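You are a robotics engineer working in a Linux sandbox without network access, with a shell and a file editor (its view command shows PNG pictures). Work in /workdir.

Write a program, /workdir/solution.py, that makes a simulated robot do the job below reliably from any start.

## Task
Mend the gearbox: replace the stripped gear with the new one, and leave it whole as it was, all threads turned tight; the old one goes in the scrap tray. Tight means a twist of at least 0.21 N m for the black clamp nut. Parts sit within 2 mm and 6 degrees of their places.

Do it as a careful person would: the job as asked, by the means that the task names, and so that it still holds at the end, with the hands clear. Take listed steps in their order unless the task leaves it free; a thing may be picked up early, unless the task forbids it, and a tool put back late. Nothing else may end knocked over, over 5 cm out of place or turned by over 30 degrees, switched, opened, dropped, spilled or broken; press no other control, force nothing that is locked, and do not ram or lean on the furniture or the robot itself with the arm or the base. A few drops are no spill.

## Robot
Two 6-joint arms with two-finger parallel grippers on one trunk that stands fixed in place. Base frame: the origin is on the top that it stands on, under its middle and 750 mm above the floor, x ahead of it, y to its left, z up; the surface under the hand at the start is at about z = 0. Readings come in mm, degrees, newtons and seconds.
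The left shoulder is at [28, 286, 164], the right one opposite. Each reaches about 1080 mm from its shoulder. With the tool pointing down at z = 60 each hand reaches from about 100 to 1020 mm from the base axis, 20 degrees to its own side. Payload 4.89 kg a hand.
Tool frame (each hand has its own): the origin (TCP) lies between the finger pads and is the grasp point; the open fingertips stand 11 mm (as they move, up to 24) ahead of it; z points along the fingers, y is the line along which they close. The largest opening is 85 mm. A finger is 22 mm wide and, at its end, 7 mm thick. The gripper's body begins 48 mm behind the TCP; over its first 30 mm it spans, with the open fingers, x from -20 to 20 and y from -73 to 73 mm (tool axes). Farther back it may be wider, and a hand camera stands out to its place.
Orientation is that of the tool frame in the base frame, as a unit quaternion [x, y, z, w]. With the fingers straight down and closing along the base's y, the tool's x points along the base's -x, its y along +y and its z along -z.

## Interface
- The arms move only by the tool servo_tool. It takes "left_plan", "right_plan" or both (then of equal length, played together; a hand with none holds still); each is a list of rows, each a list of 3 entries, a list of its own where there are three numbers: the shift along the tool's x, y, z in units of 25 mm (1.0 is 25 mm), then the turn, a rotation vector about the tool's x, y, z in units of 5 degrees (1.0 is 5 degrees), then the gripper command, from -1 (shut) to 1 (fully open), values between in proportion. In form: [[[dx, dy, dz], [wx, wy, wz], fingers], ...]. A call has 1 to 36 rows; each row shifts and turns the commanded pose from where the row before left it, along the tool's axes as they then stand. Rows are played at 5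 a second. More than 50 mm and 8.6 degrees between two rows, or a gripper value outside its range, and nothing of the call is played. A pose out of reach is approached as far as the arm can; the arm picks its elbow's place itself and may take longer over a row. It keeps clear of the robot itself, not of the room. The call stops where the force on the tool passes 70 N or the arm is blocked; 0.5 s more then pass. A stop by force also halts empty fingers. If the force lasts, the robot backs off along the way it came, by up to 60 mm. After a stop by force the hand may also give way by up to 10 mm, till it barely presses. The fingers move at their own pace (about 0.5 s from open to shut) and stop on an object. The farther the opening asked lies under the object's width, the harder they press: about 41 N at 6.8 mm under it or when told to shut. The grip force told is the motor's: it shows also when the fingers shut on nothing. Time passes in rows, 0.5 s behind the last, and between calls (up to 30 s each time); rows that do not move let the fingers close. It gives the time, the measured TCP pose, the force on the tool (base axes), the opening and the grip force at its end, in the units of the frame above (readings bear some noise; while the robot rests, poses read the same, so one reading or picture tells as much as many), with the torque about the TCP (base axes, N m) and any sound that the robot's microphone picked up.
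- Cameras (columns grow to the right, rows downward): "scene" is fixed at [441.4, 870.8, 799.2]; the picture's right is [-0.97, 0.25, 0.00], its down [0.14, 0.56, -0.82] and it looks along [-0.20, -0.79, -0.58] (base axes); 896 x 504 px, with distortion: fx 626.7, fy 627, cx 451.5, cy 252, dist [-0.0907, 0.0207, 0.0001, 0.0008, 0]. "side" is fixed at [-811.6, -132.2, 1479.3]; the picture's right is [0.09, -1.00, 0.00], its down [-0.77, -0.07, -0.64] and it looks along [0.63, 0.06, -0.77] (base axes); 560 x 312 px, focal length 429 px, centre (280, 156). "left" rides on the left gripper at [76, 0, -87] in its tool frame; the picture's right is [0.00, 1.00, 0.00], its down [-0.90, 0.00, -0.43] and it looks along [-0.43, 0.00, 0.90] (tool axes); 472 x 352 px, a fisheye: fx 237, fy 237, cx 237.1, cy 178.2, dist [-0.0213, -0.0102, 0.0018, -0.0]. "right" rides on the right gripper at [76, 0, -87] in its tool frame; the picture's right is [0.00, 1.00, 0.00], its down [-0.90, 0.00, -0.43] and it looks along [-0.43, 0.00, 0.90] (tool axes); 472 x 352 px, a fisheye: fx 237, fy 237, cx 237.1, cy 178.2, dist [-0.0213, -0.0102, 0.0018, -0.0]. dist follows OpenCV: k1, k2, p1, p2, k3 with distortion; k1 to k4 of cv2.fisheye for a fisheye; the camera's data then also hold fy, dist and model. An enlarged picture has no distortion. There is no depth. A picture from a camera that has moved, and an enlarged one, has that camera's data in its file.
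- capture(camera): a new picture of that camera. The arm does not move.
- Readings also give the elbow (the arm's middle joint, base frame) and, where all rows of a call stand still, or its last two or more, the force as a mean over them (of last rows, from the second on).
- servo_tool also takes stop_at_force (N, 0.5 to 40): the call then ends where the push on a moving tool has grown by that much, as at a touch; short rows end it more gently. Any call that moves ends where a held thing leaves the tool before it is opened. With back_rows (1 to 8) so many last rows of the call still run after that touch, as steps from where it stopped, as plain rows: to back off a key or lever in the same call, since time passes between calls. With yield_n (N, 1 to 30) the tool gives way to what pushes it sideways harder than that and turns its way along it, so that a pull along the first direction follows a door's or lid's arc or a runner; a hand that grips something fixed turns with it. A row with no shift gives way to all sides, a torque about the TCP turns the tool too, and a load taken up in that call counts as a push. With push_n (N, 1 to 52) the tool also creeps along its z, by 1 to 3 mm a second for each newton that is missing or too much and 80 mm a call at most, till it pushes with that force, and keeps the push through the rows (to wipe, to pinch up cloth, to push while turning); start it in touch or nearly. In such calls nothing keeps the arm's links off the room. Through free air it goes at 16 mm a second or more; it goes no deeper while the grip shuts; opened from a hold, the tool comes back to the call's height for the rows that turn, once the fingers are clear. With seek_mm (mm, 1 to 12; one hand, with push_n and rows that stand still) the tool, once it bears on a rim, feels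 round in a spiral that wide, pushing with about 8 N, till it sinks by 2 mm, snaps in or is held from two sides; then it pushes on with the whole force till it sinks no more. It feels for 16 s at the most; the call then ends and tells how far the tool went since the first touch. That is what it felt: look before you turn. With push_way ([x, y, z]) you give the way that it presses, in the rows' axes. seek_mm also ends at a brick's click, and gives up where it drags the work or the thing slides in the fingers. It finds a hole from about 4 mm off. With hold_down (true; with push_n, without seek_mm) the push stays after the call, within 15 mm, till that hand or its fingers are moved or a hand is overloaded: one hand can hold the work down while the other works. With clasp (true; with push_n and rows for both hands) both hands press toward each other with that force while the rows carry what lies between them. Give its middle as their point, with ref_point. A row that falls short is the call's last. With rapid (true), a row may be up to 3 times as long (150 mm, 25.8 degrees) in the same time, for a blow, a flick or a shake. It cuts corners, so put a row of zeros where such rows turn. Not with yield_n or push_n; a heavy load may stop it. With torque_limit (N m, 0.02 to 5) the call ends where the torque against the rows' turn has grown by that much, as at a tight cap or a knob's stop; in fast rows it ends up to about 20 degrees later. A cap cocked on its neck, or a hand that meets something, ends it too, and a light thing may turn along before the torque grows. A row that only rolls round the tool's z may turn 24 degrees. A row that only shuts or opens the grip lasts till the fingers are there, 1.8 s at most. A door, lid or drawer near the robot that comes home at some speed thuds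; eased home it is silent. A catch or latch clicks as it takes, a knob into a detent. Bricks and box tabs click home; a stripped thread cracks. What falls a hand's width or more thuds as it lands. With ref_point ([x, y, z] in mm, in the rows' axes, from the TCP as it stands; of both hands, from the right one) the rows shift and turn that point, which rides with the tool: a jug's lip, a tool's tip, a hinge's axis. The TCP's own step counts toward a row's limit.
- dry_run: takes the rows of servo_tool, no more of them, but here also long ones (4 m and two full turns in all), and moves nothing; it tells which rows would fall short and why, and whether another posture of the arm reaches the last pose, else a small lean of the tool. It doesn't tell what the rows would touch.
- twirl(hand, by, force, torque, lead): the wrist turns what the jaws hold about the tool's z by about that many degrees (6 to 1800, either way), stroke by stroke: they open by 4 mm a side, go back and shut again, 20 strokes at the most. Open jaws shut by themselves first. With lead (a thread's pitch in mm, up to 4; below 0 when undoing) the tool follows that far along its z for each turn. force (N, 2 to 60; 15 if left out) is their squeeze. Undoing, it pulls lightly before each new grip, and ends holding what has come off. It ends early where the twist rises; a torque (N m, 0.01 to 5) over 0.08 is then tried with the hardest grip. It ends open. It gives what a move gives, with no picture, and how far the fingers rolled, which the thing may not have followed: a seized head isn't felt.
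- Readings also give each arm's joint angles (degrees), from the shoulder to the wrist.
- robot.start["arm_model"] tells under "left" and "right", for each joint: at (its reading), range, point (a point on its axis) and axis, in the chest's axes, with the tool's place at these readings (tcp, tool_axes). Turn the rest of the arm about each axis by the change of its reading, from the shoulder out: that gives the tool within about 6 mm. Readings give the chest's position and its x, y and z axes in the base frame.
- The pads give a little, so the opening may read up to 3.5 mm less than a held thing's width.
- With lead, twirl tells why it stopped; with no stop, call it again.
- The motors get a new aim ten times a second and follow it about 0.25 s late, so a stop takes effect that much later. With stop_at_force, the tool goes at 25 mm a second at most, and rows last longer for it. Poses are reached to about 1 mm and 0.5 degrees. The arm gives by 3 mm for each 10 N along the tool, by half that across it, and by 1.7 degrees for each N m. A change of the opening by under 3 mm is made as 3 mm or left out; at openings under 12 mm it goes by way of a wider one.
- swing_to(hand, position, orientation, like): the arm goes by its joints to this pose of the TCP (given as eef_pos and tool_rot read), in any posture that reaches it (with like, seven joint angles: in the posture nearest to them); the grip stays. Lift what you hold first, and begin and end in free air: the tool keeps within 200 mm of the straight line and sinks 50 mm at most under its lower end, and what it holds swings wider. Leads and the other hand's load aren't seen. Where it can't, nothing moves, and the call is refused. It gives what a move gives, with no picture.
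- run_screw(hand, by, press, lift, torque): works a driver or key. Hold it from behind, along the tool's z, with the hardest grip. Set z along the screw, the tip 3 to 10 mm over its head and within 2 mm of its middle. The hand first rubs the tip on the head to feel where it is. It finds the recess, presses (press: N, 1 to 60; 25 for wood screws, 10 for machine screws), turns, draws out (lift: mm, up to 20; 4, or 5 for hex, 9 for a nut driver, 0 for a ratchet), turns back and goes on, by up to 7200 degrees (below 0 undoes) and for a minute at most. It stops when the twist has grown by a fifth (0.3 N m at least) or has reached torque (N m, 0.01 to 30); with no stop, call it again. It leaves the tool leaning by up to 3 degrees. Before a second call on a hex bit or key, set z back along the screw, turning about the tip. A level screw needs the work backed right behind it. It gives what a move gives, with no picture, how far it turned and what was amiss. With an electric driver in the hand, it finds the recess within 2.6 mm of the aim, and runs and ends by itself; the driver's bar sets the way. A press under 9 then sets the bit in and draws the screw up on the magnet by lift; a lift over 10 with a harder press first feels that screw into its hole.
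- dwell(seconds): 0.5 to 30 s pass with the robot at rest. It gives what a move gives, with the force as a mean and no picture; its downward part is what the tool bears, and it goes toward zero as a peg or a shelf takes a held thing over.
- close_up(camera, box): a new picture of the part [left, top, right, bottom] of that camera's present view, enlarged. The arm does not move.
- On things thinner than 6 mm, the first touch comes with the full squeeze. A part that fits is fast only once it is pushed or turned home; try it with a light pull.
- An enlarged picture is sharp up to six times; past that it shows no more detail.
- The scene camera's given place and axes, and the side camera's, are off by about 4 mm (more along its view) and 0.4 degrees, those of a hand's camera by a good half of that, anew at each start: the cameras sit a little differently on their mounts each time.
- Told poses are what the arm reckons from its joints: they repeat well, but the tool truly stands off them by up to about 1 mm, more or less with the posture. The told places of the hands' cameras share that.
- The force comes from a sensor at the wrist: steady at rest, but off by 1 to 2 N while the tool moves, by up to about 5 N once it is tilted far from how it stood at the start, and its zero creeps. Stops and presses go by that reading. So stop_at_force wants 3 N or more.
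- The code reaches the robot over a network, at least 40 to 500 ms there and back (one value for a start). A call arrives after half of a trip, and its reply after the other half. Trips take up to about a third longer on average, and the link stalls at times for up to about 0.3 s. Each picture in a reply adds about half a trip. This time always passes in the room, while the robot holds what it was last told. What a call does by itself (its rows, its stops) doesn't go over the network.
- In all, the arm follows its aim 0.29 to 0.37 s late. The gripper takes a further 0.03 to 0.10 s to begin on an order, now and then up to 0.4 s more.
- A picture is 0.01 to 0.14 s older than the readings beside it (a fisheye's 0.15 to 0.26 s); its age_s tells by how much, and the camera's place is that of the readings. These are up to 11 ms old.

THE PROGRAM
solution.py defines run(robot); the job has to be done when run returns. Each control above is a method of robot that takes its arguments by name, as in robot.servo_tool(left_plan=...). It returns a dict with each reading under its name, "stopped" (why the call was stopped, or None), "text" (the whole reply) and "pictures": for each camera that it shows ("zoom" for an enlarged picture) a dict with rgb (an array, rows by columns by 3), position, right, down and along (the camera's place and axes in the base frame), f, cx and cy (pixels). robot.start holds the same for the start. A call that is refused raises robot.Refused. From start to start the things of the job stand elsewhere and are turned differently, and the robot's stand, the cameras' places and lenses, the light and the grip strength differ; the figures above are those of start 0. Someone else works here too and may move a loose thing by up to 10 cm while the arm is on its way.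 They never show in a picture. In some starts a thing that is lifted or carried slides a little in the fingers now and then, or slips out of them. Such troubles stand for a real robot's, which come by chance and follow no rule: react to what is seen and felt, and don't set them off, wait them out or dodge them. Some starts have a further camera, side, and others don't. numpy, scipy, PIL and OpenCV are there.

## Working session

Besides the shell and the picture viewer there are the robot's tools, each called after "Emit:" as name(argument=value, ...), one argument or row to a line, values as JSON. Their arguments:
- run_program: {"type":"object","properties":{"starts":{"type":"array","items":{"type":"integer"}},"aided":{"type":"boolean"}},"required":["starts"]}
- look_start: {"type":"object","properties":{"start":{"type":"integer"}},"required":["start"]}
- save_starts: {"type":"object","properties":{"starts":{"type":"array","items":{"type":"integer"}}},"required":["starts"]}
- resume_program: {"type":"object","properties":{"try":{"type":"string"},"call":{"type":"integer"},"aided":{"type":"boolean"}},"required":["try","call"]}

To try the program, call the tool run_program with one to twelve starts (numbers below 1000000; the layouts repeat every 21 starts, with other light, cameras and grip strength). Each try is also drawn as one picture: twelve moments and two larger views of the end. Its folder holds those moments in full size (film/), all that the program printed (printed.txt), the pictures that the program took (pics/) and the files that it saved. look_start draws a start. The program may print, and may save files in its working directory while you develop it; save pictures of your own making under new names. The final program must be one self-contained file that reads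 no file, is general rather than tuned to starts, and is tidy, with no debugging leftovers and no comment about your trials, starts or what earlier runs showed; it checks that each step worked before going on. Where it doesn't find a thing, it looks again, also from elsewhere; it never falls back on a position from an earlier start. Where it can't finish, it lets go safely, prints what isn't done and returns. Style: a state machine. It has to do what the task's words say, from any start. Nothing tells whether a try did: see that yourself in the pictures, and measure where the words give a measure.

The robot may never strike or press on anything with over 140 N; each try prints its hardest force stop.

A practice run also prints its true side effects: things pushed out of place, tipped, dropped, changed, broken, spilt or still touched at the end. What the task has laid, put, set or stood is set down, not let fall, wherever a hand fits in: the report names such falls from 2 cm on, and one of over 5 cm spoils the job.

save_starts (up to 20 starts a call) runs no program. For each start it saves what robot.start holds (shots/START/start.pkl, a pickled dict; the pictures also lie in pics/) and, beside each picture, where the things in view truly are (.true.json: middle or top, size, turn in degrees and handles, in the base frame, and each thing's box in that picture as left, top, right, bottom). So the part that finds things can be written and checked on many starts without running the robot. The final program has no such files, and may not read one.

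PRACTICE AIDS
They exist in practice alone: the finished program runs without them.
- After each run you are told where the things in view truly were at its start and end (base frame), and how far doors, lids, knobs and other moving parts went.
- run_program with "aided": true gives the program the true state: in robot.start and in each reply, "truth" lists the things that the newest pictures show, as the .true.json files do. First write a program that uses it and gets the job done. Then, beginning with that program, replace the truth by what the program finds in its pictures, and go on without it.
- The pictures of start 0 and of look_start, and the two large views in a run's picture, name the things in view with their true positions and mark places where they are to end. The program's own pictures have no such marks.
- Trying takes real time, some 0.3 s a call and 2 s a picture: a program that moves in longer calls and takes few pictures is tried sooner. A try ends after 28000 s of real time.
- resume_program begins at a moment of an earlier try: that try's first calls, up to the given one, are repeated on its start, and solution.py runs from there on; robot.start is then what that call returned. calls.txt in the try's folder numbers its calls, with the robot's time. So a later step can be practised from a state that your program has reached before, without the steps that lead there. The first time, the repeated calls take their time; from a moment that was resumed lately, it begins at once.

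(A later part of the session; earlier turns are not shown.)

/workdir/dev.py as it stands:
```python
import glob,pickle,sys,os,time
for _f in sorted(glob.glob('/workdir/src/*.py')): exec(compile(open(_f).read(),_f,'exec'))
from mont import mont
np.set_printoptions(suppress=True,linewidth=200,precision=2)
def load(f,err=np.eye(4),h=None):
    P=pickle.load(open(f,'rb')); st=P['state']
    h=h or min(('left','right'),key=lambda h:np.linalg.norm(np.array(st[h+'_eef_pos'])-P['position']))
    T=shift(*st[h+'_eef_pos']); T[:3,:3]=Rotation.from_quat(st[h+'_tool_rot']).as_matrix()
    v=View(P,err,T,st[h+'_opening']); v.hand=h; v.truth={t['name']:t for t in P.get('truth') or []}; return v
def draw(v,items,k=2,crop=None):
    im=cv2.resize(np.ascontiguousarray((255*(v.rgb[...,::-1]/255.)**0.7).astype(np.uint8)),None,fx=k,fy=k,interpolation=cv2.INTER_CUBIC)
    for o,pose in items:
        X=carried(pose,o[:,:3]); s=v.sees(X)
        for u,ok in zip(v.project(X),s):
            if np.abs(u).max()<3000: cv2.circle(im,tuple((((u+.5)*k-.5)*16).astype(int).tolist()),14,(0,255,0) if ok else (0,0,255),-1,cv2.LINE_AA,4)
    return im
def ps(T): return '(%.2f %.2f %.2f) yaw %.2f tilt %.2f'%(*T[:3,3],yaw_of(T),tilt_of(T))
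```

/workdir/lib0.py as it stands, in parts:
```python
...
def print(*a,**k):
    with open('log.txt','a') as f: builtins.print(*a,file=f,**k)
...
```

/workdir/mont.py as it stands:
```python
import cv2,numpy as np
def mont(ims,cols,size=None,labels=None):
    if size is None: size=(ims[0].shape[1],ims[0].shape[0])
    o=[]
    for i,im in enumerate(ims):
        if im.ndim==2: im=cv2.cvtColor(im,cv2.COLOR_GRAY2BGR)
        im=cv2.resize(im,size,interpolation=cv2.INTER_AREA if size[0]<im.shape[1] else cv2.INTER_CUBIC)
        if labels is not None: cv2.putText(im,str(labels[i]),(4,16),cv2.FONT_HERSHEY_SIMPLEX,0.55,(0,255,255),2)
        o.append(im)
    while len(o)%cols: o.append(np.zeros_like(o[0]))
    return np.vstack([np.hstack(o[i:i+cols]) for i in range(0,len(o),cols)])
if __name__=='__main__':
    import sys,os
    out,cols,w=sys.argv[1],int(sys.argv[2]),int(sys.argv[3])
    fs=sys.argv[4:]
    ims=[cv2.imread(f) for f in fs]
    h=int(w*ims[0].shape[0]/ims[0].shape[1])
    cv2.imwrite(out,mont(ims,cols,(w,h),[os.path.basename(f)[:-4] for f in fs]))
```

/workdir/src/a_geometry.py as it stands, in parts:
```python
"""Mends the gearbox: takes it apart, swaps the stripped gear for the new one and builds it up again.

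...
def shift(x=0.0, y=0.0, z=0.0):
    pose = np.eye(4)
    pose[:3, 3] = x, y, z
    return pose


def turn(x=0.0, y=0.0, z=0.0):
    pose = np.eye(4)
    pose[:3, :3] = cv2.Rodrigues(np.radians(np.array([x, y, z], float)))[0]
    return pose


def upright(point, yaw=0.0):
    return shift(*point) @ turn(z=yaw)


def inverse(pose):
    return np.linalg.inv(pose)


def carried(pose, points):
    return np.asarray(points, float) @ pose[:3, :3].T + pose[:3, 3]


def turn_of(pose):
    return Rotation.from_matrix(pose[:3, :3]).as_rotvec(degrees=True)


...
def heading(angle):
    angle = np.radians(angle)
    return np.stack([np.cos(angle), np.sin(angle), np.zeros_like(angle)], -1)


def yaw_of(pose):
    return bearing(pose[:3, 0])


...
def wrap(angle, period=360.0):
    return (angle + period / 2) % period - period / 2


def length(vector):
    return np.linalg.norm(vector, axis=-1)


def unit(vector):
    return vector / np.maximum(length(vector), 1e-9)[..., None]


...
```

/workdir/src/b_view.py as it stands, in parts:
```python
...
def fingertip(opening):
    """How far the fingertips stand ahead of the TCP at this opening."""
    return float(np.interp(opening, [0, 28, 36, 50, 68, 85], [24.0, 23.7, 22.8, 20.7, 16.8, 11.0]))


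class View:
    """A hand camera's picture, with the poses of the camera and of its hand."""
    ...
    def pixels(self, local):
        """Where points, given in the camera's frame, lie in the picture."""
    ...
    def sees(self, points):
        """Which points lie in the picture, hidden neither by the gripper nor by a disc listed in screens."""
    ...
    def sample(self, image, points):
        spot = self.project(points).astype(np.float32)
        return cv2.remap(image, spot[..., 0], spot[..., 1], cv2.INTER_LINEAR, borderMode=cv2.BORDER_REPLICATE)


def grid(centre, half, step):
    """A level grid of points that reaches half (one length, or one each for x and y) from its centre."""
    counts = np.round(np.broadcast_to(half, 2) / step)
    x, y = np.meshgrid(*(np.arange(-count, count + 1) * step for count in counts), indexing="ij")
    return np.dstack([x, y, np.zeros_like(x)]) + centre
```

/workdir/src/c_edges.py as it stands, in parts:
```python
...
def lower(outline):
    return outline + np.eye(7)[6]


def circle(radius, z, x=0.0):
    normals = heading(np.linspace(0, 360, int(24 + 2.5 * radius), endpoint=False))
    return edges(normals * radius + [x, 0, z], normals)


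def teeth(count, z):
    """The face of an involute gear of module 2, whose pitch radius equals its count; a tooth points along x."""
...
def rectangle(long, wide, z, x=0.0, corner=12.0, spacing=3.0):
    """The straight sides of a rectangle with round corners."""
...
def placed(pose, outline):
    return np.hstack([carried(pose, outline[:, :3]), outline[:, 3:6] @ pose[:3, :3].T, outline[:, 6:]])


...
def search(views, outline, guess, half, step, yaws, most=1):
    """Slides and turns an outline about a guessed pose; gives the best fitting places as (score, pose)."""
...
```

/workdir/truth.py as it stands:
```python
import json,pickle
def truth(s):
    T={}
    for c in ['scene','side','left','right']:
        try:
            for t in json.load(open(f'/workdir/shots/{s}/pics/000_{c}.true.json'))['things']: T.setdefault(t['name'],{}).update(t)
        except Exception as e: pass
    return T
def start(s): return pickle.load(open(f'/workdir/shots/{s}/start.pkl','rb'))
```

View /workdir/v/a.jpg

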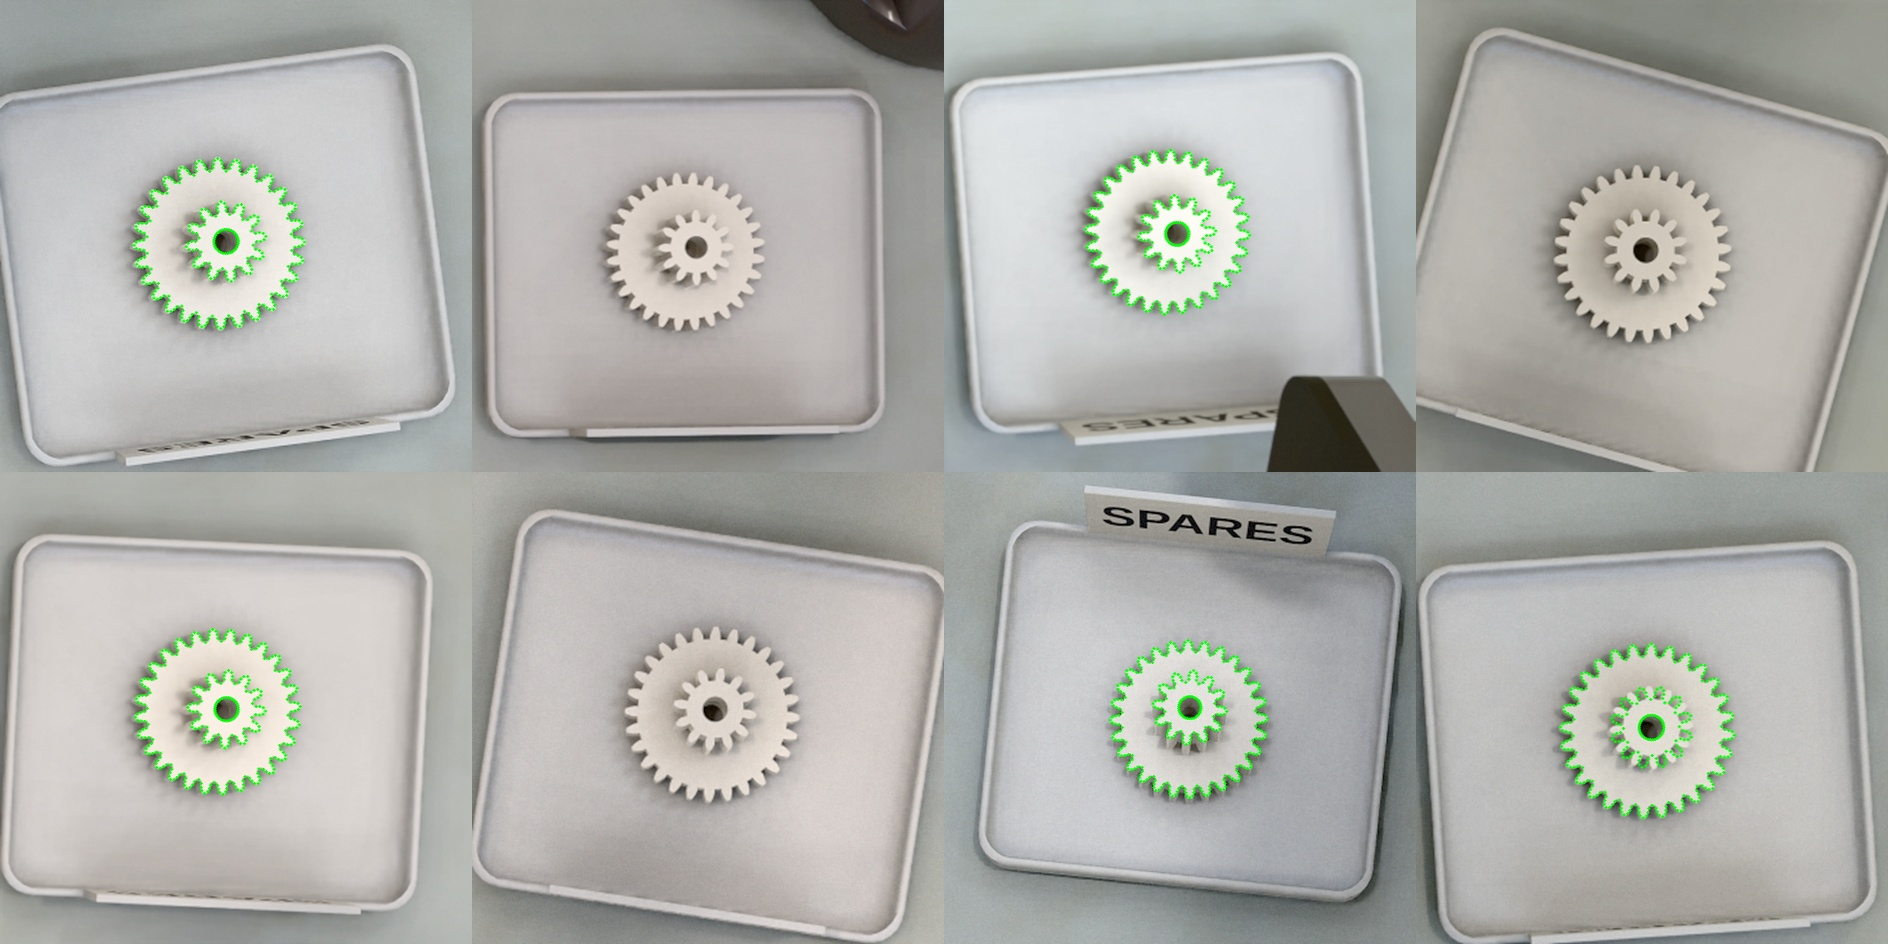

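```bash
cd /workdir && cat > src/e_arm.py <<'EOF'
# ---------------------------------------------------------------------------------------------- the arm's shape
# Bodies are sets of balls: arrays whose last axis holds x, y, z and the radius.

UPPER_ARM, FOREARM, ROLL_LIMIT = 425.0, 392.0, 170.0


def pointing_down(point, yaw=0.0, lean=0.0):
    """A tool pose whose camera looks along yaw; a lean tips the fingers toward the camera's side."""
    return upright(point, yaw) @ turn(y=180 + lean)


def shoulder_of(side):
    return np.array([60.0, 420.0 * side, 164.0])


def rod(start, end, radius, count):
    centres = np.linspace(start, end, count, axis=-2)
    return np.concatenate([centres, np.full_like(centres[..., :1], radius)], -1)


def riding(tools, balls):
    """Balls that are fixed in the tool frame, at each of several tool poses."""
    centres = np.einsum("nij,kj->nki", tools[:, :3, :3], balls[:, :3]) + tools[:, None, :3, 3]
    return np.dstack([centres, np.broadcast_to(balls[:, 3], centres.shape[:2])])


def gap(a, b):
    squares = ((a[..., :, None, :3] - b[..., None, :, :3]) ** 2).sum(-1)
    return (np.sqrt(squares) - a[..., :, None, 3] - b[..., None, :, 3]).min((-2, -1))


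MAST = np.vstack([rod([0, 0, 0], [0, 0, 30], 45, 2), rod([-70, 0, 90], [25, 0, 90], 30, 5),
                  rod([0, 0, 100], [-148, 0, 700], 22, 30)])
GRIPPER = np.vstack([rod([0, 0, -140], [0, 0, -90], 43, 3), rod([55, 0, -99], [80, 0, -99], 19, 2),
                     rod([0, -50, -62], [0, 50, -62], 21, 5)])


class Posture:
    """Where an arm's links are at each of several tool poses."""

    def __init__(self, side, tools):
        shoulder, axis = shoulder_of(side), tools[:, :3, 2]
        wrist = tools[:, :3, 3] - 242 * axis
        away = wrist - shoulder
        radius = length(away[:, :2])
        self.swing = np.degrees(np.arctan2(away[:, 1], away[:, 0]) + side * np.arcsin(134 / np.maximum(radius, 134)))
        out = heading(self.swing)
        inward = side * np.cross(out, UP)
        link = unit((axis * out).sum(1)[:, None] * UP - axis[:, 2:] * out)
        bend = wrist - 100 * link
        ahead, above = ((bend - shoulder) * out).sum(1), (bend - shoulder)[:, 2]
        span = np.hypot(ahead, above)
        cosine = (UPPER_ARM ** 2 + span ** 2 - FOREARM ** 2) / (2 * UPPER_ARM * span)
        slope = (np.arctan2(ahead, above) - np.arccos(np.clip(cosine, -1, 1)))[:, None]
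        elbow = shoulder + UPPER_ARM * (np.sin(slope) * out + np.cos(slope) * UP)
        self.roll = np.degrees(np.arctan2((link * tools[:, :3, 1]).sum(1), -(link * tools[:, :3, 0]).sum(1)))
        self.slack = np.min([UPPER_ARM + FOREARM - 8 - span, radius - 165, 5 * (ROLL_LIMIT - np.abs(self.roll))], 0)
        base = np.broadcast_to(shoulder, out.shape)
        self.root = np.hstack([rod(base - 100 * UP, base + 20 * UP, 60, 3),
                               rod(base + 38 * inward, base + 158 * inward, 60, 4),
                               rod(base + 138 * inward, elbow + 138 * inward, 50, 11)])
        self.middle = np.hstack([rod(elbow + 27 * inward, elbow + 147 * inward, 55, 3),
                                 rod(elbow + 7 * inward, bend - 127 * inward, 40, 10),
                                 rod(bend - 147 * inward, bend - 7 * inward, 42, 4)])
        self.end = np.hstack([rod(bend - 10 * link, bend + 110 * link, 42, 4),
                              rod(wrist - 20 * axis, wrist + 100 * axis, 42, 4), riding(tools, GRIPPER)])
        self.whole = np.hstack([self.root, self.middle, self.end])


EOF
cat > t7.py <<'EOF'
from dev import *
R=[]
for f in glob.glob('runs/008_*/probes.pkl'): R+=pickle.load(open(f,'rb'))
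print(len(R),R[0])
EOF
python3 t7.py; cat e6.py; sed -n 1,40p fit1.py
```

```text
450 {'h': 'right', 'kind': 0, 'p0': [np.float64(239.3957469341829), np.float64(-72.03940831117816), 175.3722700380057], 'p1': [np.float64(0.0), np.float64(0.0), 175.3722700380057], 'R': array([[ 0.49, -0.85, -0.18],
       [-0.8 , -0.52,  0.29],
       [-0.34,  0.  , -0.94]]), 'yaw': 121.37913546011961, 'pitch': np.int64(-20), 'text': "right hand would fall short: row 3 (row 3: the arm would meet the robot's body; short by 39.0 mm and 0.0 degrees; no clear posture reaches the last pose from here)", 'state': {'stopped': None, 'text': "time: 7.5\nleft_eef_pos: [460.2, 285.6, 599.9]\nleft_tool_rot: [0.001, 1.0, -0.001, -0.001]\nleft_wrist_force: [-0.7, -0.4, 0.2]\nleft_wrist_torque: [0.05, -0.12, 0.0]\nleft_opening: 30.1\nleft_finger_force: 0.1\nleft_joint angles: [0.0, 0.2, 0.0, 49.6, 49.7, 89.9, -0.1]\nleft_elbow: [61.1, 412.9, 589.0]\nright_eef_pos: [379.1, -99.9, 330.0]\nright_tool_rot: [0.0, 1.0, -0.002, 0.0]\nright_wrist_force: [-0.1, 0.1, 0.5]\nright_wrist_torque: [-0.01, 0.0, 0.02]\nright_opening: 51.1\nright_finger_force: 0.2\nright_joint angles: [27.9, -8.0, 0.0, 99.9, 91.7, 90.1, 27.8]\nright_elbow: [4.3, -442.0, 585.0]\nleft joints allow a turn about the tool's z of: [170.0, -170.0]\nright joints allow a turn about the tool's z of: [140.0, -200.0]\nchest position: [-0.2, -0.2, 163.9]\nchest axes: [[1.0, 0.0, 0.0], [0.0, 1.0, 0.0], [0.0, 0.0, 1.0]]", 'time': 7.5, 'left_eef_pos': [460.2, 285.6, 599.9], 'left_tool_rot': [0.001, 1.0, -0.001, -0.001], 'left_wrist_force': [-0.7, -0.4, 0.2], 'left_wrist_torque': [0.05, -0.12, 0.0], 'left_opening': 30.1, 'left_finger_force': 0.1, 'left_joint angles': [0.0, 0.2, 0.0, 49.6, 49.7, 89.9, -0.1], 'left_elbow': [61.1, 412.9, 589.0], 'right_eef_pos':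 [379.1, -99.9, 330.0], 'right_tool_rot': [0.0, 1.0, -0.002, 0.0], 'right_wrist_force': [-0.1, 0.1, 0.5], 'right_wrist_torque': [-0.01, 0.0, 0.02], 'right_opening': 51.1, 'right_finger_force': 0.2, 'right_joint angles': [27.9, -8.0, 0.0, 99.9, 91.7, 90.1, 27.8], 'right_elbow': [4.3, -442.0, 585.0], 'chest position': [-0.2, -0.2, 163.9], 'chest axes': [[1.0, 0.0, 0.0], [0.0, 1.0, 0.0], [0.0, 0.0, 1.0]], 'truth': None, 'pictures': None, 'arm_model': {'left': {'at': [42.56, 9.67, 0.0, 77.93, 87.5, 90.03, 42.56], 'range': [[-170.0, 170.0], [-95.0, 112.0], [0.0, 0.0], [2.0, 164.0], [-66.0, 273.0], [-170.0, 170.0], [-175.0, 175.0]], 'point': [[60.0, 420.0, 0.0], [-33.3, 318.4, 0.0], [-33.3, 318.4, 0.0], [107.9, 366.6, 419.0], [396.3, 101.7, 435.4], [310.5, 8.1, 435.4], [384.0, -59.4, 335.2]], 'axis': [[0.0, 0.0, -1.0], [0.6763, 0.7366, 0.0], [0.0, 0.0, 0.0], [0.6763, 0.7366, 0.0], [-0.6763, -0.7366, 0.0], [0.7366, -0.6763, -0.0018], [0.001, -0.0016, 1.0]], 'slides': [False, False, False, False, False, False, False], 'tcp': [383.9, -59.1, 193.2], 'tool_axes': [[-1.0, -0.0001, 0.001], [-0.0001, 1.0, 0.0016], [-0.001, 0.0016, -1.0]]}, 'right': {'at': [-1.36, -40.97, 0.0, 113.42, 72.34, 90.05, -1.3], 'range': [[-170.0, 170.0], [-95.0, 112.0], [0.0, 0.0], [2.0, 164.0], [-66.0, 273.0], [-170.0, 170.0], [-175.0, 175.0]], 'point': [[60.0, -420.0, 0.0], [63.3, -282.0, 0.0], [63.3, -282.0, 0.0], [-218.4, -406.4, 321.0], [155.3, -415.3, 439.2], [158.3, -288.3, 439.2], [258.0, -290.7, 339.0]], 'axis': [[0.0, 0.0, 1.0], [0.0237, 0.9997, 0.0], [0.0, 0.0, 0.0], [0.0237, 0.9997, 0.0], [-0.0237, -0.9997, 0.0], [-0.9997, 0.0237, 0.0019], [-0.002, -0.0008, -1.0]], 'slides': [False, False, False, False, False, False, False], 'tcp': [257.8, -290.9, 196.9], 'tool_axes': [[-1.0, 0.0011, 0.002], [0.0011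, 1.0, -0.0008], [-0.002, -0.0008, -1.0]]}}, "left joints allow a turn about the tool's z of": [170.0, -170.0], "right joints allow a turn about the tool's z of": [140.0, -200.0]}}
def both(b,ways):
    pl={h:b.rows(h,w) for h,w in ways.items()}
    n=max(map(len,pl.values()))
    for h in pl:
        pl[h]+=[[[0,0,0],[0,0,0],b.grip[h]]]*(n-len(pl[h])); b.cmd[h]=(np.array(ways[h][-1][0],float),ways[h][-1][1])
    o=b.upd(b.r.servo_tool(**{h+'_plan':r for h,r in pl.items()}))
    if o['stopped']: print(o['stopped'])
def run(robot):
    b=Bot(robot)
    S={'left':1,'right':-1}
    both(b,{h:[([*b.pos(h)[:2],400],down(0)),([300,330*s,420],down(0,25))] for h,s in S.items()})
    pics={}
    for h in S: pics[h]=b.snap(h,'sv0_'+h)
    both(b,{h:[([300,150*s,420],down(0,25))] for h,s in S.items()})
    T={t['name']:t for t in robot.start['truth']}
    for h in S:
        pics[h]=b.snap(h,'sv1_'+h); T.update({t['name']:t for t in pics[h]['truth']})
    for n,k,half in (('gearbox case','case',55),('new gear','new',35)):
        c=T[n]['centre']; h='left' if c[1]>0 else 'right'
        b.zoom_at(h,'z_'+k,pics[h],c,half)
    c=T['gearbox case']['centre']
    if not PROBE: return
    rng=np.random.default_rng(int(c[0]*1000+c[1]+1000))
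    b.grip={'left':rng.choice([-0.3,0.2]),'right':rng.choice([-0.3,0.2])}
    h=str(rng.choice(['left','right'])); s=S[h]; oth='left' if h=='right' else 'right'
    both(b,{h:[([380,100*s,330],down(0))],oth:[([460,-286*s,600],down(0))]})
    out=[]
    for i in range(45):
        kind=i%3
        z=rng.uniform(30,200); pitch=rng.choice([0,0,-20,20])
        c=np.array([[0,0],[60,420*s],[60,-420*s]][kind],float)
        a=np.radians([rng.uniform(-20,70)*s,rng.uniform(-70,30)*s,rng.uniform(0,50)*s][kind])
        u=np.array([np.cos(a),np.sin(a)])
        p0,p1=c+u*[250,330,300][kind],c+u*[0,140,60][kind]
        yaw=rng.uniform(-150,150)-[50,0,60][kind]*s
        R=down(yaw,pitch)
        o=robot.dry_run(**{h+'_plan':b.rows(h,[([400,100*s,330],down(yaw/2)),([*p0,z],R),([*p1,z],R)],step=2000,turn=170)})
        out.append(dict(h=h,kind=kind,p0=[*p0,z],p1=[*p1,z],R=R,yaw=yaw,pitch=pitch,text=o['text'],state=dict(b.last,pictures=None,truth=None)))
    pickle.dump(out,open('probes.pkl','wb'))
from kin0 import *
import pickle,glob,re,collections
from scipy.spatial.transform import Rotation as Rot
from scipy.optimize import least_squares
D=[]
for f in glob.glob('runs/008*/probes.pkl'):
    for q in pickle.load(open(f,'rb')):
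        m=re.search(r'short: (rows? [\d, and]+) \(row (\d): ([^;]*); short by ([\d.]+) mm and ([\d.]+)',q['text'])
        if not m or m.group(2)!='3' or 'meet' not in m.group(3): continue
        p0,p1=np.array(q['p0']),np.array(q['p1']); p=p1+(p0-p1)/np.linalg.norm(p0-p1)*float(m.group(4))
        h=q['h']; o='left' if h=='right' else 'right'; st=q['state']
        po,Ro=np.array(st[o+'_eef_pos']),Rot.from_quat(st[o+'_tool_rot']).as_matrix()
        D.append((ik(h,p,q['R']),p,q['R'],st[h+'_opening'],ik(o,po,Ro),q['kind'],'other' in m.group(3)))
P0=dict(foot=62,sh=60,shl=158,up=50,el=55,fore=38,w1=40,w1a=13,w2=40,w2a=10,w2b=100,w3=40,w3a=20,body=42,bz=90,camx=76,camz=95,cam=20,kny=45,knz=62,kn=20,f=11,m0x=10,m0=25,m1x=-180,mf=45,mfz=30,bx=30,bzz=95,br=30)
names=list(P0)
def segs(A,B):
    a0,a1=A[:,None,0],A[:,None,1]; b0,b1=B[None,:,0],B[None,:,1]
    d1,d2,r=a1-a0,b1-b0,a0-b0; dot=lambda x,y:(x*y).sum(-1)
    a,e,f,c,b=dot(d1,d1),dot(d2,d2),dot(d2,r),dot(d1,r),dot(d1,d2)
    s=np.clip((b*f-c*e)/np.maximum(a*e-b*b,1e-6),0,1); t=np.clip((b*s+f)/e,0,1); s=np.clip((b*t-c)/a,0,1)
    return np.linalg.norm(r+d1*s[...,None]-d2*t[...,None],axis=-1)
Z=np.array([0,0,1.])
def body(k,g):
    B,v,E,W1,W2,W,a,z=[k[n] for n in 'B v E W1 W2 W a z'.split()]
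    return {'foot':(B-120*Z,B+20*Z,g['foot']),'sh':(B+38*v,B+g['shl']*v,g['sh']),'up':(B+138*v,E+138*v,g['up']),'el':(E+27*v,E+147*v,g['el']),'fore':(E+7*v,W1+7*v,g['fore']),
     'w1':(W1-g['w1a']*v,W1+127*v,g['w1']),'w2':(W2-g['w2a']*a,W2+g['w2b']*a,g['w2']),'w3':(W-g['w3a']*z,W+100*z,g['w3'])}
def cl(x,names_out=False):
    g=dict(zip(names,x)); out=[]
    M={'pole':(np.array([g['m0x'],0,100]),np.array([g['m1x'],0,700]),g['m0']),'mfoot':(np.zeros(3),Z*g['mfz'],g['mf']),'brk':(np.array([g['bx'],0,g['bzz']]),np.array([-80,0,g['bzz']]),g['br'])}
    for k,p,R,op,ko,kind,oth in D:
        A=body(k,g); T=lambda *c:p+R@np.array(c,float); w=op/2
        A.update({'body':(T(0,0,-140),T(0,0,-g['bz']),g['body']),'cam':(T(g['camx'],0,-g['camz']),T(30,0,-g['camz']-25),g['cam']),'kn':(T(0,-g['kny'],-g['knz']),T(0,g['kny'],-g['knz']),g['kn']),'f1':(T(0,w+12,-40),T(0,w+3,12),g['f']),'f2':(T(0,-w-12,-40),T(0,-w-3,12),g['f'])})
        if oth: X=body(ko,g); Y=A
        elif kind==1: X={n:A[n] for n in ('foot','sh','up')}; Y={n:A[n] for n in list(A)[5:]}
        else: X=dict(M,foot=body(ko,g)['foot']); Y=A
        d=segs(np.array([c[:2] for c in Y.values()]),np.array([c[:2] for c in X.values()]))-np.array([c[2] for c in Y.values()])[:,None]-np.array([c[2] for c in X.values()])
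        i,j=np.unravel_index(d.argmin(),d.shape)
        out.append((d.min(),'oth' if oth else kind,list(Y)[i],list(X)[j]) if names_out else d.min())
    return out
x0=np.array(list(P0.values()),float)
```

```bash
cd /workdir && cat > t7.py <<'EOF'
from dev import *
import re,collections
def fingers(opening):
    return np.vstack([rod([0,s*(opening/2+12),-40],[0,s*(opening/2+1),fingertip(opening)-11],11,4) for s in (1,-1)])
D=collections.defaultdict(list)
for f in glob.glob('runs/008*/probes.pkl'):
    for q in pickle.load(open(f,'rb')):
        m=re.search(r'short: (rows? [\d, and]+) \(row (\d): ([^;]*); short by ([\d.]+) mm and ([\d.]+)',q['text'])
        if not m or m.group(2)!='3' or 'meet' not in m.group(3): continue
        p0,p1=np.array(q['p0']),np.array(q['p1']); p=p1+(p0-p1)/np.linalg.norm(p0-p1)*float(m.group(4))
        h=q['h']; o='left' if h=='right' else 'right'; st=q['state']; s=1 if h=='left' else -1
        T=shift(*p); T[:3,:3]=q['R']; O=shift(*st[o+'_eef_pos']); O[:3,:3]=Rotation.from_quat(st[o+'_tool_rot']).as_matrix()
        P=Posture(s,T[None]); Q=Posture(-s,O[None]); F=riding(T[None],fingers(st[h+'_opening']))
        A=np.hstack([P.whole,F])
        g=[gap(np.hstack([P.end,F]),P.root)[0],gap(A,MAST)[0],gap(A,Q.whole)[0]]
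        D[int(np.argmin(g))].append(min(g))
for k,v in D.items(): print(k,len(v),np.percentile(v,[0,10,25,50,75,90,97,100]))
print(Posture(-1,pointing_down([379.1,-99.9,330])[None]).roll)
EOF
python3 t7.py; python3 mont.py v/a.jpg 4 470 $(ls shots/{0,3,5,10,12,17,9,13,33,38,20,14}/pics/000_side.png 2>/dev/null | head -8)
```

```text
1 160 [-32.42 -15.75 -10.85  -5.51  -1.39   5.12  12.75  23.2 ]
0 111 [ 7.66 17.32 23.15 28.07 36.64 42.79 43.72 45.15]
2 140 [-4.95 -0.71  5.45 15.6  21.72 27.67 32.11 42.07]
[27.84]
```

View /workdir/v/a.jpg

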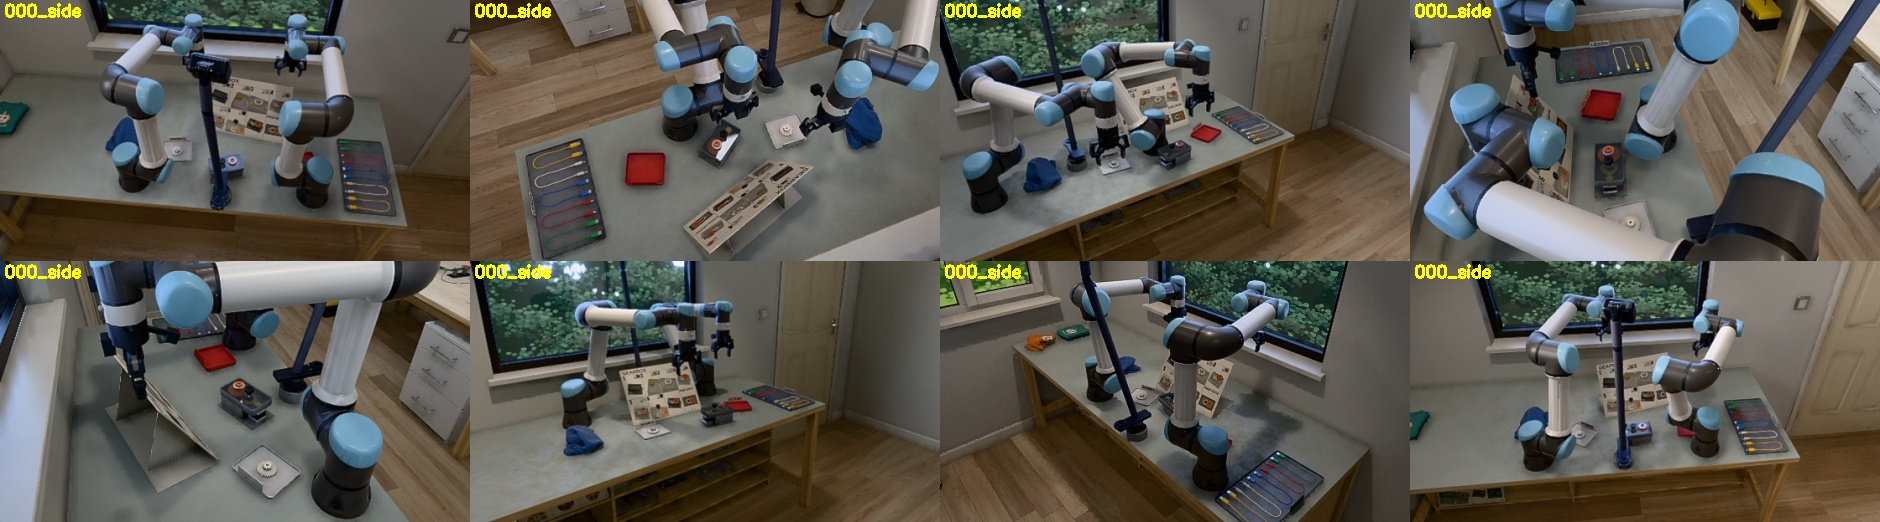

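```bash
cd /workdir && cat > src/d_things.py <<'EOF'
# ---------------------------------------------------------------------------------------------- things

@dataclass(eq=False)
class Thing:
    """Something on the table. Its box is centred `middle` along x; discs (radius, z) hide what lies behind."""
    name: str
    size: tuple
    outline: np.ndarray = None
    discs: tuple = ()
    period: float = 360.0
    middle: float = 0.0
    pose: np.ndarray = None

    def distance(self, points):
        """How far points lie outside the box; below zero inside."""
        local = carried(inverse(self.pose @ shift(self.middle, 0, self.size[2] / 2)), points)
        beyond = np.abs(local) - np.array(self.size) / 2
        return length(np.maximum(beyond, 0)) + np.minimum(beyond.max(-1), 0)

    def level_distance(self, points):
        return self.distance(np.asarray(points) * [1, 1, 0] + (self.pose[2, 3] + self.size[2] / 2) * UP)

    def balls(self):
        """Balls that fill the footprint, in the thing's own frame."""
        long, wide = (np.linspace(10 - span / 2, span / 2 - 10, int(span / 20) + 1) for span in self.size[:2])
        return np.array([[self.middle + x, y, 10, 10] for x in long for y in wide])


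@dataclass(eq=False)
class Part(Thing):
    """A part of the gearbox. The fingers take it where it is `width` across, their tips `bite` over its foot."""
    seat: tuple = (0, 0, 0)
    width: float = 0.0
    bite: float = 0.0
    grasp_yaws: tuple = tuple(range(0, 360, 30))
    seat_yaws: tuple = (0, 90, 180, 270)
    place: str = "case"

    def grasp(self, yaw, lean=0.0):
        """The tool's pose in the part's frame."""
        tips = (self.bite + 11 * np.sin(np.radians(abs(lean)))) * UP
        return pointing_down(tips, yaw, lean) @ shift(z=-fingertip(self.width))


def middle_gear(name, place):
    outline = np.vstack([placed(turn(z=180 / 28), teeth(28, 8)), teeth(12, 20.2), circle(4.1, 20.2)])
    return Part(name, (60, 60, 20.2), outline, ((29, 0), (29, 8), (13, 20.2)), period=90, seat=(-16, 0, 54.3),
                width=26.6, bite=10.8, grasp_yaws=tuple(range(15, 360, 30)), place=place)


class Bench:
    """The things of the job and where they are."""
    TRAY_FLOOR = 4.0

    def __init__(self):
        shafts = np.vstack([circle(3.0, 67.2, -56), circle(2.0, 86.7, -16), circle(3.05, 90.1, 32), circle(9, 65, 32)])
        self.case = Thing("gearbox", (170, 104, 90), np.vstack([shafts, rectangle(147.4, 83.8, 76, spacing=8)]))
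        self.scrap = Thing("scrap tray", (150, 130, 51))
        self.spares = Thing("spares tray", (150, 130, 41))
        self.pinion = Part("pinion", (27, 27, 10), teeth(12, 10), ((13, 10),), period=30, seat=(-56, 0, 54.2))
        self.old = middle_gear("stripped gear", "case")
        self.new = middle_gear("new gear", "table")
        outline = np.vstack([placed(turn(z=5), teeth(36, 8)), circle(11.9, 32.4), circle(4.1, 33)])
        self.output = Part("output gear", (76, 76, 33), outline, ((37, 0), (37, 8), (12, 20), (12, 33)), period=10,
                           seat=(32, 0, 65), width=24, bite=13)
        outline = np.vstack([rectangle(156, 92, 4, -32), circle(18.9, 15.6), circle(12.1, 16), circle(3.45, 4, -48)])
        self.cover = Part("cover", (156, 92, 16), outline, ((19, 4), (19, 15.6)), middle=-32, seat=(32, 0, 76),
                          width=38, bite=6, seat_yaws=(0,))
        outline = np.vstack([circle(14.7, 25), lower(circle(14.7, 14)), circle(3.2, 26)])
        self.nut = Part("clamp nut", (30, 30, 26), outline, ((8, 0), (15, 14), (15, 25)), period=0,
                        seat=(-16, 0, 80), width=30, bite=15, seat_yaws=tuple(range(0, 360, 30)))
        self.parts = [self.pinion, self.old, self.new, self.output, self.cover, self.nut]
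        self.case.pose = np.eye(4)
        for part in self.inside():
            part.pose = shift(*part.seat)

    def inside(self):
        return [part for part in self.parts if part.place == "case"]

    def standing(self):
        """The things whose places are known and that no hand holds."""
        things = [self.case, self.scrap, self.spares] + [p for p in self.parts if p.place not in ("hand", "lost")]
        return [thing for thing in things if thing.pose is not None]

    def move_case(self, pose):
        for part in self.inside():
            part.pose = pose @ inverse(self.case.pose) @ part.pose
        self.case.pose = pose

    def case_outline(self):
        to_case = inverse(self.case.pose)
        return np.vstack([self.case.outline] + [placed(to_case @ part.pose, part.outline) for part in self.inside()])

    def case_sketch(self):
        """The gearbox as it looks from too far to make out teeth."""
        rounds = [circle(radius, part.seat[2] + z, part.seat[0]) for part in self.inside()
                  for radius, z in part.discs if z > 5]
        return np.vstack([rectangle(155, 91, 77, spacing=4), *rounds])

    def screens(self):
        return [(part.pose @ shift(z=z), radius) for part in self.inside() for radius, z in part.discs]

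    def seats(self, part):
        """The poses in which a part sits in the case, a gear in mesh with the one that drives it."""
        phase = 0.0
        if part in (self.new, self.output):
            driver, count = (self.pinion, 28) if part is self.new else (self.new, 36)
            phase = -wrap(yaw_of(driver.pose) - yaw_of(self.case.pose), 30) * 12 / count
        return [self.case.pose @ upright(part.seat, phase + yaw) for yaw in part.seat_yaws]


def table_in(view):
    """Marks the bare table in a picture from high above: its largest smooth area of one tint."""
    def slope(image):
        return np.hypot(cv2.Sobel(image, -1, 1, 0), cv2.Sobel(image, -1, 0, 1)) / 8

    def largest(mask):
        labels = ndimage.label(ndimage.binary_opening(mask, iterations=3))[0]
        return labels == 1 + np.bincount(labels.ravel(), minlength=2)[1:].argmax()

    tone = cv2.GaussianBlur(view.tone, (0, 0), 0.9)
    light = tone.mean(2)
    tint = cv2.GaussianBlur(tone - light[..., None], (0, 0), 1.0)
    smooth = (np.hypot(slope(light), 3 * length(slope(tint))) < 0.028) & (view.rgb.max(2) > 25)
    table = largest(smooth)
    return largest(table & (length(tint - np.median(tint[table], 0)) < 0.13) & (light > np.median(light[table]) - 0.75))


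class Room:
    """Where the table is bare and where the air above it is free. What has not been seen free counts as taken."""
    CELL, TALLEST, WALLS = 10.0, 280.0, (-190.0, 650.0)

    def __init__(self):
        self.floor = grid([250, 0, 0], (500, 1000), self.CELL)
        self.cells = self.floor[:, :, None] + np.arange(0, self.TALLEST + 100, self.CELL)[:, None] * UP
        self.seen_free = self.cells[..., 2] > self.TALLEST
        self.steepest = np.full(self.floor.shape[:2], np.inf)
        self.open_above = np.zeros(self.floor.shape[:2], bool)
        self.explained = np.zeros(self.floor.shape[:2], bool)
        self.update([])

    def add(self, view):
        table = np.pad(table_in(view)[1:-1, 1:-1], 1).astype(np.float32)
        free = view.sample(table, self.cells.reshape(len(self.cells), -1, 3)).reshape(self.seen_free.shape) > 0.5
        self.seen_free |= free
        slant = np.where(view.sees(self.floor), length((self.floor - view.eye)[..., :2]) / view.eye[2], np.inf)
        self.open_above = np.where(slant < self.steepest, free[..., 0], self.open_above)
        self.steepest = np.minimum(slant, self.steepest)

    def update(self, known):
        """Works out the distances to all that is neither free nor one of the known things."""
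        for thing in known:
            self.explained |= thing.level_distance(self.floor) < 30
        taken = ~self.seen_free & ~(self.open_above | self.explained)[..., None]
        edt = ndimage.distance_transform_edt
        self.distances = self.CELL * np.where(taken, 0.5 - edt(taken), edt(~taken) - 0.5)
        self.bare = self.CELL * (edt(self.seen_free[..., 0] & ~taken.any(2)) - 0.5)

    def _look_up(self, table, points):
        index = np.moveaxis((points - self.floor[0, 0]) / self.CELL, -1, 0)[:table.ndim]
        return ndimage.map_coordinates(table, index, order=1, mode="nearest")

    def gaps(self, balls):
        x = balls[..., 0]
        return np.min([self._look_up(self.distances, balls[..., :3]), x - self.WALLS[0], self.WALLS[1] - x], 0) \
            - balls[..., 3]

    def bare_radius(self, points):
        return self._look_up(self.bare, points)


EOF
cat > src/f_hand.py <<'EOF'
# ---------------------------------------------------------------------------------------------- hands

WIDE_OPEN, SHUT = 85.0, 0.0


class Trouble(Exception):
    """A step did not go as planned."""


class Slipped(Trouble):
    """The held part has left the fingers."""


def between(start, goal, pace=45.0, roll=0.0):
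    """Poses a row apart from start to goal. Of the ways round the tool's axis it takes the one nearest to roll."""
    across = np.cross(start[:3, 2], goal[:3, 2])
    tilt = unit(across) * np.degrees(np.arctan2(length(across), start[:3, 2] @ goal[:3, 2]))
    twist = roll + wrap(yaw_of(inverse(turn(*tilt) @ start) @ goal) - roll)
    way = goal[:3, 3] - start[:3, 3]
    count = int(max(length(way) / pace, np.hypot(length(tilt), twist) / 8.3)) + 1
    facing_only = shift(*-start[:3, 3]) @ start
    return [shift(*start[:3, 3] + share * way) @ turn(*share * tilt) @ facing_only @ turn(z=share * twist)
            for share in np.arange(1, count + 1) / count]


def raised(pose, by):
    return shift(z=by) @ pose


def finger_balls(opening):
    return np.vstack([rod([0, side * (opening / 2 + 12), -40], [0, side * opening / 2, fingertip(opening) - 11], 11, 4)
                      for side in (1, -1)])


class Hand:
    """One arm with its gripper and camera. `aim` is the commanded pose of the tool and `tool` the measured one."""

    def __init__(self, robot, name):
        self.robot, self.name, self.side = robot, name, 1 if name == "left" else -1
        self.read(robot.start)
        self.aim, self.spread = self.tool, min(self.opening, WIDE_OPEN)
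        self.load = self.hold = None
        self.mount_error, self.calibrated = np.eye(4), False
        self.lens = self.view_of(robot.start["pictures"][name])

    def read(self, reply):
        self.tool = shift(*reply[f"{self.name}_eef_pos"])
        self.tool[:3, :3] = Rotation.from_quat(reply[f"{self.name}_tool_rot"]).as_matrix()
        self.opening = reply[f"{self.name}_opening"]
        self.force = np.array(reply[f"{self.name}_wrist_force"])
        self.twist = reply[f"{self.name}_wrist_torque"][2]

    def posture(self, tool=None):
        return Posture(self.side, (self.aim if tool is None else tool)[None])

    def rows(self, track):
        steps = [inverse(before) @ after for before, after in zip([self.aim, *track], track)]
        fingers = self.spread / WIDE_OPEN * 2 - 1
        return {f"{self.name}_plan": [[np.round(step[:3, 3] / 25, 6).tolist(), np.round(turn_of(step) / 5, 6).tolist(),
                                       fingers] for step in steps]}

    def can_follow(self, track):
        sparse = track[::-(len(track) // 36 + 1)][::-1]
        return "fall short" not in self.robot.dry_run(**self.rows(sparse))["text"]

    def follow(self, track, **options):
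        """Plays a track of poses, one to a row. Tells whether the call was stopped on the way."""
        for first in range(0, len(track), 36):
            start, rows = self.aim, track[first:first + 36]
            reply = self.robot.servo_tool(**self.rows(rows), **options)
            self.read(reply)
            stopped = reply["stopped"]
            self.aim = self.tool if stopped or "push_n" in options else rows[-1]
            if stopped and "row's line" in stopped:
                line = [pose for a, b in zip([start, *rows], rows) for pose in between(a, b, 0.2)]
                self.aim = min(line, key=lambda pose: length(pose[:3, 3] - self.tool[:3, 3]))
            if self.load and self.spread == SHUT and self.opening < 0.5 * self.load.width:
                raise Slipped(f"the {self.load.name} slipped out of the fingers")
            if stopped:
                return True
        return False

    def go(self, track):
        if self.follow(track + track[-1:]):
            raise Trouble(f"the {self.name} arm was stopped on its way")

    def move(self, goal, pace=45.0):
        self.go(between(self.aim, goal, pace))

    def feel(self, goal, force, pace=2.0):
        """Moves until something resists; tells whether it did."""
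        return self.follow(between(self.aim, goal, pace) + [goal], stop_at_force=force)

    def press(self, track, force, **options):
        self.follow(track, push_n=force, push_way=np.round(-self.aim[2, :3], 4).tolist(), **options)

    def roll(self, angle, advance=0.0, **options):
        count = int(abs(angle) / 23.5) + 1
        shares = np.arange(1, count + 1) / count
        return self.follow([self.aim @ upright(share * advance * UP, share * angle) for share in shares], **options)

    def set_fingers(self, spread):
        self.spread = spread
        self.follow([self.aim])

    def take_stock(self):
        """Counts what the tool stands off its aim into the next move."""
        self.aim = shift(*self.tool[:3, 3] - self.aim[:3, 3]) @ self.aim

    def tips(self):
        """The fingers and their load, as balls in the tool frame."""
        if not self.load:
            return finger_balls(self.spread)
        return np.vstack([finger_balls(self.opening), riding(self.hold[None], self.load.balls())[0]])

    def view_of(self, picture):
        return View(picture, self.mount_error, self.tool, self.opening)

    def look(self):
        return self.view_of(self.robot.capture(camera=self.name)["pictures"][self.name])

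    def look_at(self, point, half):
        """An enlarged picture of what lies within `half` of a point."""
        local = carried(inverse(self.lens.told) @ self.lens.tool @ inverse(self.tool), point)
        size = np.array(self.lens.rgb.shape[1::-1])
        reach = int(np.clip(self.lens.data["f"] * np.arctan(half / length(local)), 30, size[1] / 2))
        centre = np.clip(self.lens.pixels(local), reach, size - reach).astype(int)
        box = np.concatenate([centre - reach, centre + reach]).tolist()
        return self.view_of(self.robot.close_up(camera=self.name, box=box)["pictures"]["zoom"])


EOF
cat > src/g_plan.py <<'EOF'
# ---------------------------------------------------------------------------------------------- planning

HOVER_HEIGHT = 152.0


def hovering(tool):
    return raised(tool, max(HOVER_HEIGHT - tool[2, 3], 0.0))


def stood_off(tool, by=60.0):
    """A hovering pose drawn back so that the camera looks past a held part."""
    return shift(*-by * unit(tool[:3, 0] * [1, 1, 0])) @ hovering(tool)


class Planner:
    """Chooses poses and ways that keep the arms clear of each other, of the mast and of what is on the table.

    A pose has two margins: `firm` to the robot and the known things, which has to be positive, and `loose` to the
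    space that was not seen free, which is only preferred.
    """

    def __init__(self, hands, room):
        self.hands, self.room, self.things = hands, room, list

    def other(self, hand):
        return next(other for other in self.hands if other is not hand)

    def rests(self, hand):
        """Poses high up in which an idle arm can wait."""
        poses = []
        for swing, reach in itertools.product(hand.side * np.array([0.0, 30.0, -20.0]), (400, 320)):
            point = shoulder_of(hand.side) + reach * heading(swing) + 134 * heading(swing - 90 * hand.side)
            poses.append(pointing_down([*point[:2], 600], swing))
        return np.array(poses)[self.margins(hand, np.array(poses), hand.tips())[0] > 0]

    def margins(self, hand, tools, tips, travelling=True):
        """For each pose the firm margin (but for the other arm), each ball's loose margin, and the balls."""
        posture, tips = Posture(hand.side, tools), riding(tools, tips)
        balls = np.hstack([posture.whole, tips])
        checked = balls if travelling else posture.whole
        firm = [posture.slack, gap(np.hstack([posture.end, tips]), posture.root) - 44, gap(balls, MAST) - 12]
        firm += [3 * ((thing.distance(checked[:, 3:, :3]) - checked[:, 3:, 3]).min(1) - 4) for thing in self.things()]
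        return np.min(firm, 0), self.room.gaps(checked[:, posture.root.shape[1]:]), balls

    def costs(self, hand, options, tips, travelling=False):
        """Rates options, each a row of poses that the hand has to take. What can't be done costs without end."""
        options = np.asarray(options)
        shape = options.shape[:2]
        firm, loose, balls = self.margins(hand, options.reshape(-1, 4, 4), tips, travelling)
        firm, loose = firm.reshape(shape).min(1), loose.min(1).reshape(shape)
        balls, other = balls.reshape(*shape, -1, 4)[firm > 0], self.other(hand)
        if len(balls):
            apart_by = [gap(balls, arm).min(1) - 30 for arm in Posture(other.side, self.rests(other)).whole]
            firm[firm > 0] = np.minimum(firm[firm > 0], np.max(apart_by, 0))
        cost = np.maximum(30 - firm, 0) + 0.5 * np.maximum(20 - loose, 0).sum(1)
        return np.where(firm > 0, cost, np.inf)

    def effort(self, hand, start, goals):
        """Roughly the seconds that it takes to get to each of the goals."""
        goals = np.asarray(goals)
        rolls = Posture(hand.side, goals).roll - hand.posture(start).roll
        return np.maximum(np.abs(rolls) / 40, length(goals[:, :3, 3] - start[:3, 3]) / 220)

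    def make_way(self, hand, poses):
        """Sends the other arm to rest where it is in the way of these poses."""
        other = self.other(hand)
        balls = self.margins(hand, np.asarray(poses), hand.tips())[2]
        if other.aim[2, 3] > 400 and gap(balls, other.posture().whole).min() > 70:
            return
        rests = self.rests(other)
        room = np.array([gap(balls, arm).min() for arm in Posture(other.side, rests).whole])
        rest = rests[np.argmax(np.minimum(room, 100) - self.effort(other, other.aim, rests))]
        if not np.allclose(rest, other.aim, atol=1):
            self.travel(other, rest)

    def ways(self, hand, goal):
        """Tracks from the hand's aim to a goal, the lowest and shortest first."""
        shoulder = shoulder_of(hand.side)

        def in_reach(pose, height, nearest):
            away = (pose[:3, 3] - 242 * pose[:3, 2] - shoulder) * [1, 1, 0]
            farthest = 90 + np.sqrt(790 ** 2 - (height + 80) ** 2)
            pull = np.clip(length(away), nearest, farthest) - length(away)
            return shift(*pull * unit(away) + (height - pose[2, 3]) * UP) @ pose

        def through(*corners):
            track = [hand.aim]
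            for corner in corners:
                if not np.allclose(corner, track[-1], atol=0.01):
                    roll = (hand.posture(corner).roll - hand.posture(track[-1]).roll)[0]
                    track += between(track[-1], corner, roll=roll) + [corner]
            return track[1:-1] or [goal]

        lowest = max(hand.aim[2, 3], goal[2, 3])
        yield through(goal)
        for height in [lowest] + [h for h in (200, 260, 330, 420) if h > lowest + 20]:
            start, end = (pose if height < pose[2, 3] + 5 else in_reach(pose, height, 0) for pose in (hand.aim, goal))
            yield through(start, end, goal)
            across = between(start, end, 5, (hand.posture(end).roll - hand.posture(start).roll)[0])
            halfway = across[len(across) // 2]
            for bulge in (300, 380):
                yield through(start, in_reach(halfway, height, bulge), end, goal)
            yield through(start, shift(x=70) @ halfway, end, goal)

    def travel(self, hand, goal):
        """Takes a hand to a pose in free air."""
        other, fallback = self.other(hand).posture().whole, []
        for track in self.ways(hand, goal):
            fine = [pose for a, b in zip([hand.aim, *track], track) for pose in between(a, b, 16)]
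            firm, loose, balls = self.margins(hand, np.array([hand.aim, *fine]), hand.tips())
            firm = np.minimum(firm, gap(balls, other) - 30)
            if firm.min() < min(0, firm[0] - 1, firm[-1] - 1):
                continue
            shortfall = (np.minimum(12, loose[[0, -1]].min(0) - 3) - loose).max()
            if shortfall > 0:
                fallback.append((shortfall, track))
            elif hand.can_follow(track):
                return hand.go(track)
        for shortfall, track in sorted(fallback, key=lambda entry: entry[0])[:3]:
            if shortfall < 25 and hand.can_follow(track):
                return hand.go(track)
        raise Trouble(f"the {hand.name} arm has no free way")

    def roll_range(self, hand, tool):
        """The widest span of wrist angles through which the hand can roll at a pose."""
        rolls = np.linspace(3 - ROLL_LIMIT, ROLL_LIMIT - 3, 45)
        tools = np.array([tool @ turn(z=roll) for roll in rolls - hand.posture(tool).roll])
        firm, loose, balls = self.margins(hand, tools, finger_balls(40), travelling=False)
        free = np.minimum(firm, gap(balls, self.other(hand).posture().whole) - 30) > 0
        for needed in (8, -10, -np.inf):
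            spans = ndimage.label(free & (loose.min(1) > needed))[0]
            span = rolls[spans == 1 + np.bincount(spans, minlength=2)[1:].argmax()]
            if len(span) > 14 or (len(span) > 4 and needed == -np.inf):
                return span[0], span[-1]
        raise Trouble(f"the {hand.name} hand has no room to turn")


EOF
python3 - <<'EOF'
from truth import *
import numpy as np
P=np.array([[start(s)[h+'_eef_pos'] for h in ('left','right')] for s in range(40)])
print(P.min(0),P.max(0))
EOF
```

```text
[[ 331.9  -85.1  266.5]
 [ 242.4 -649.2  266.3]] [[621.1 501.8 372.9]
 [597.4  32.4 371.9]]
```

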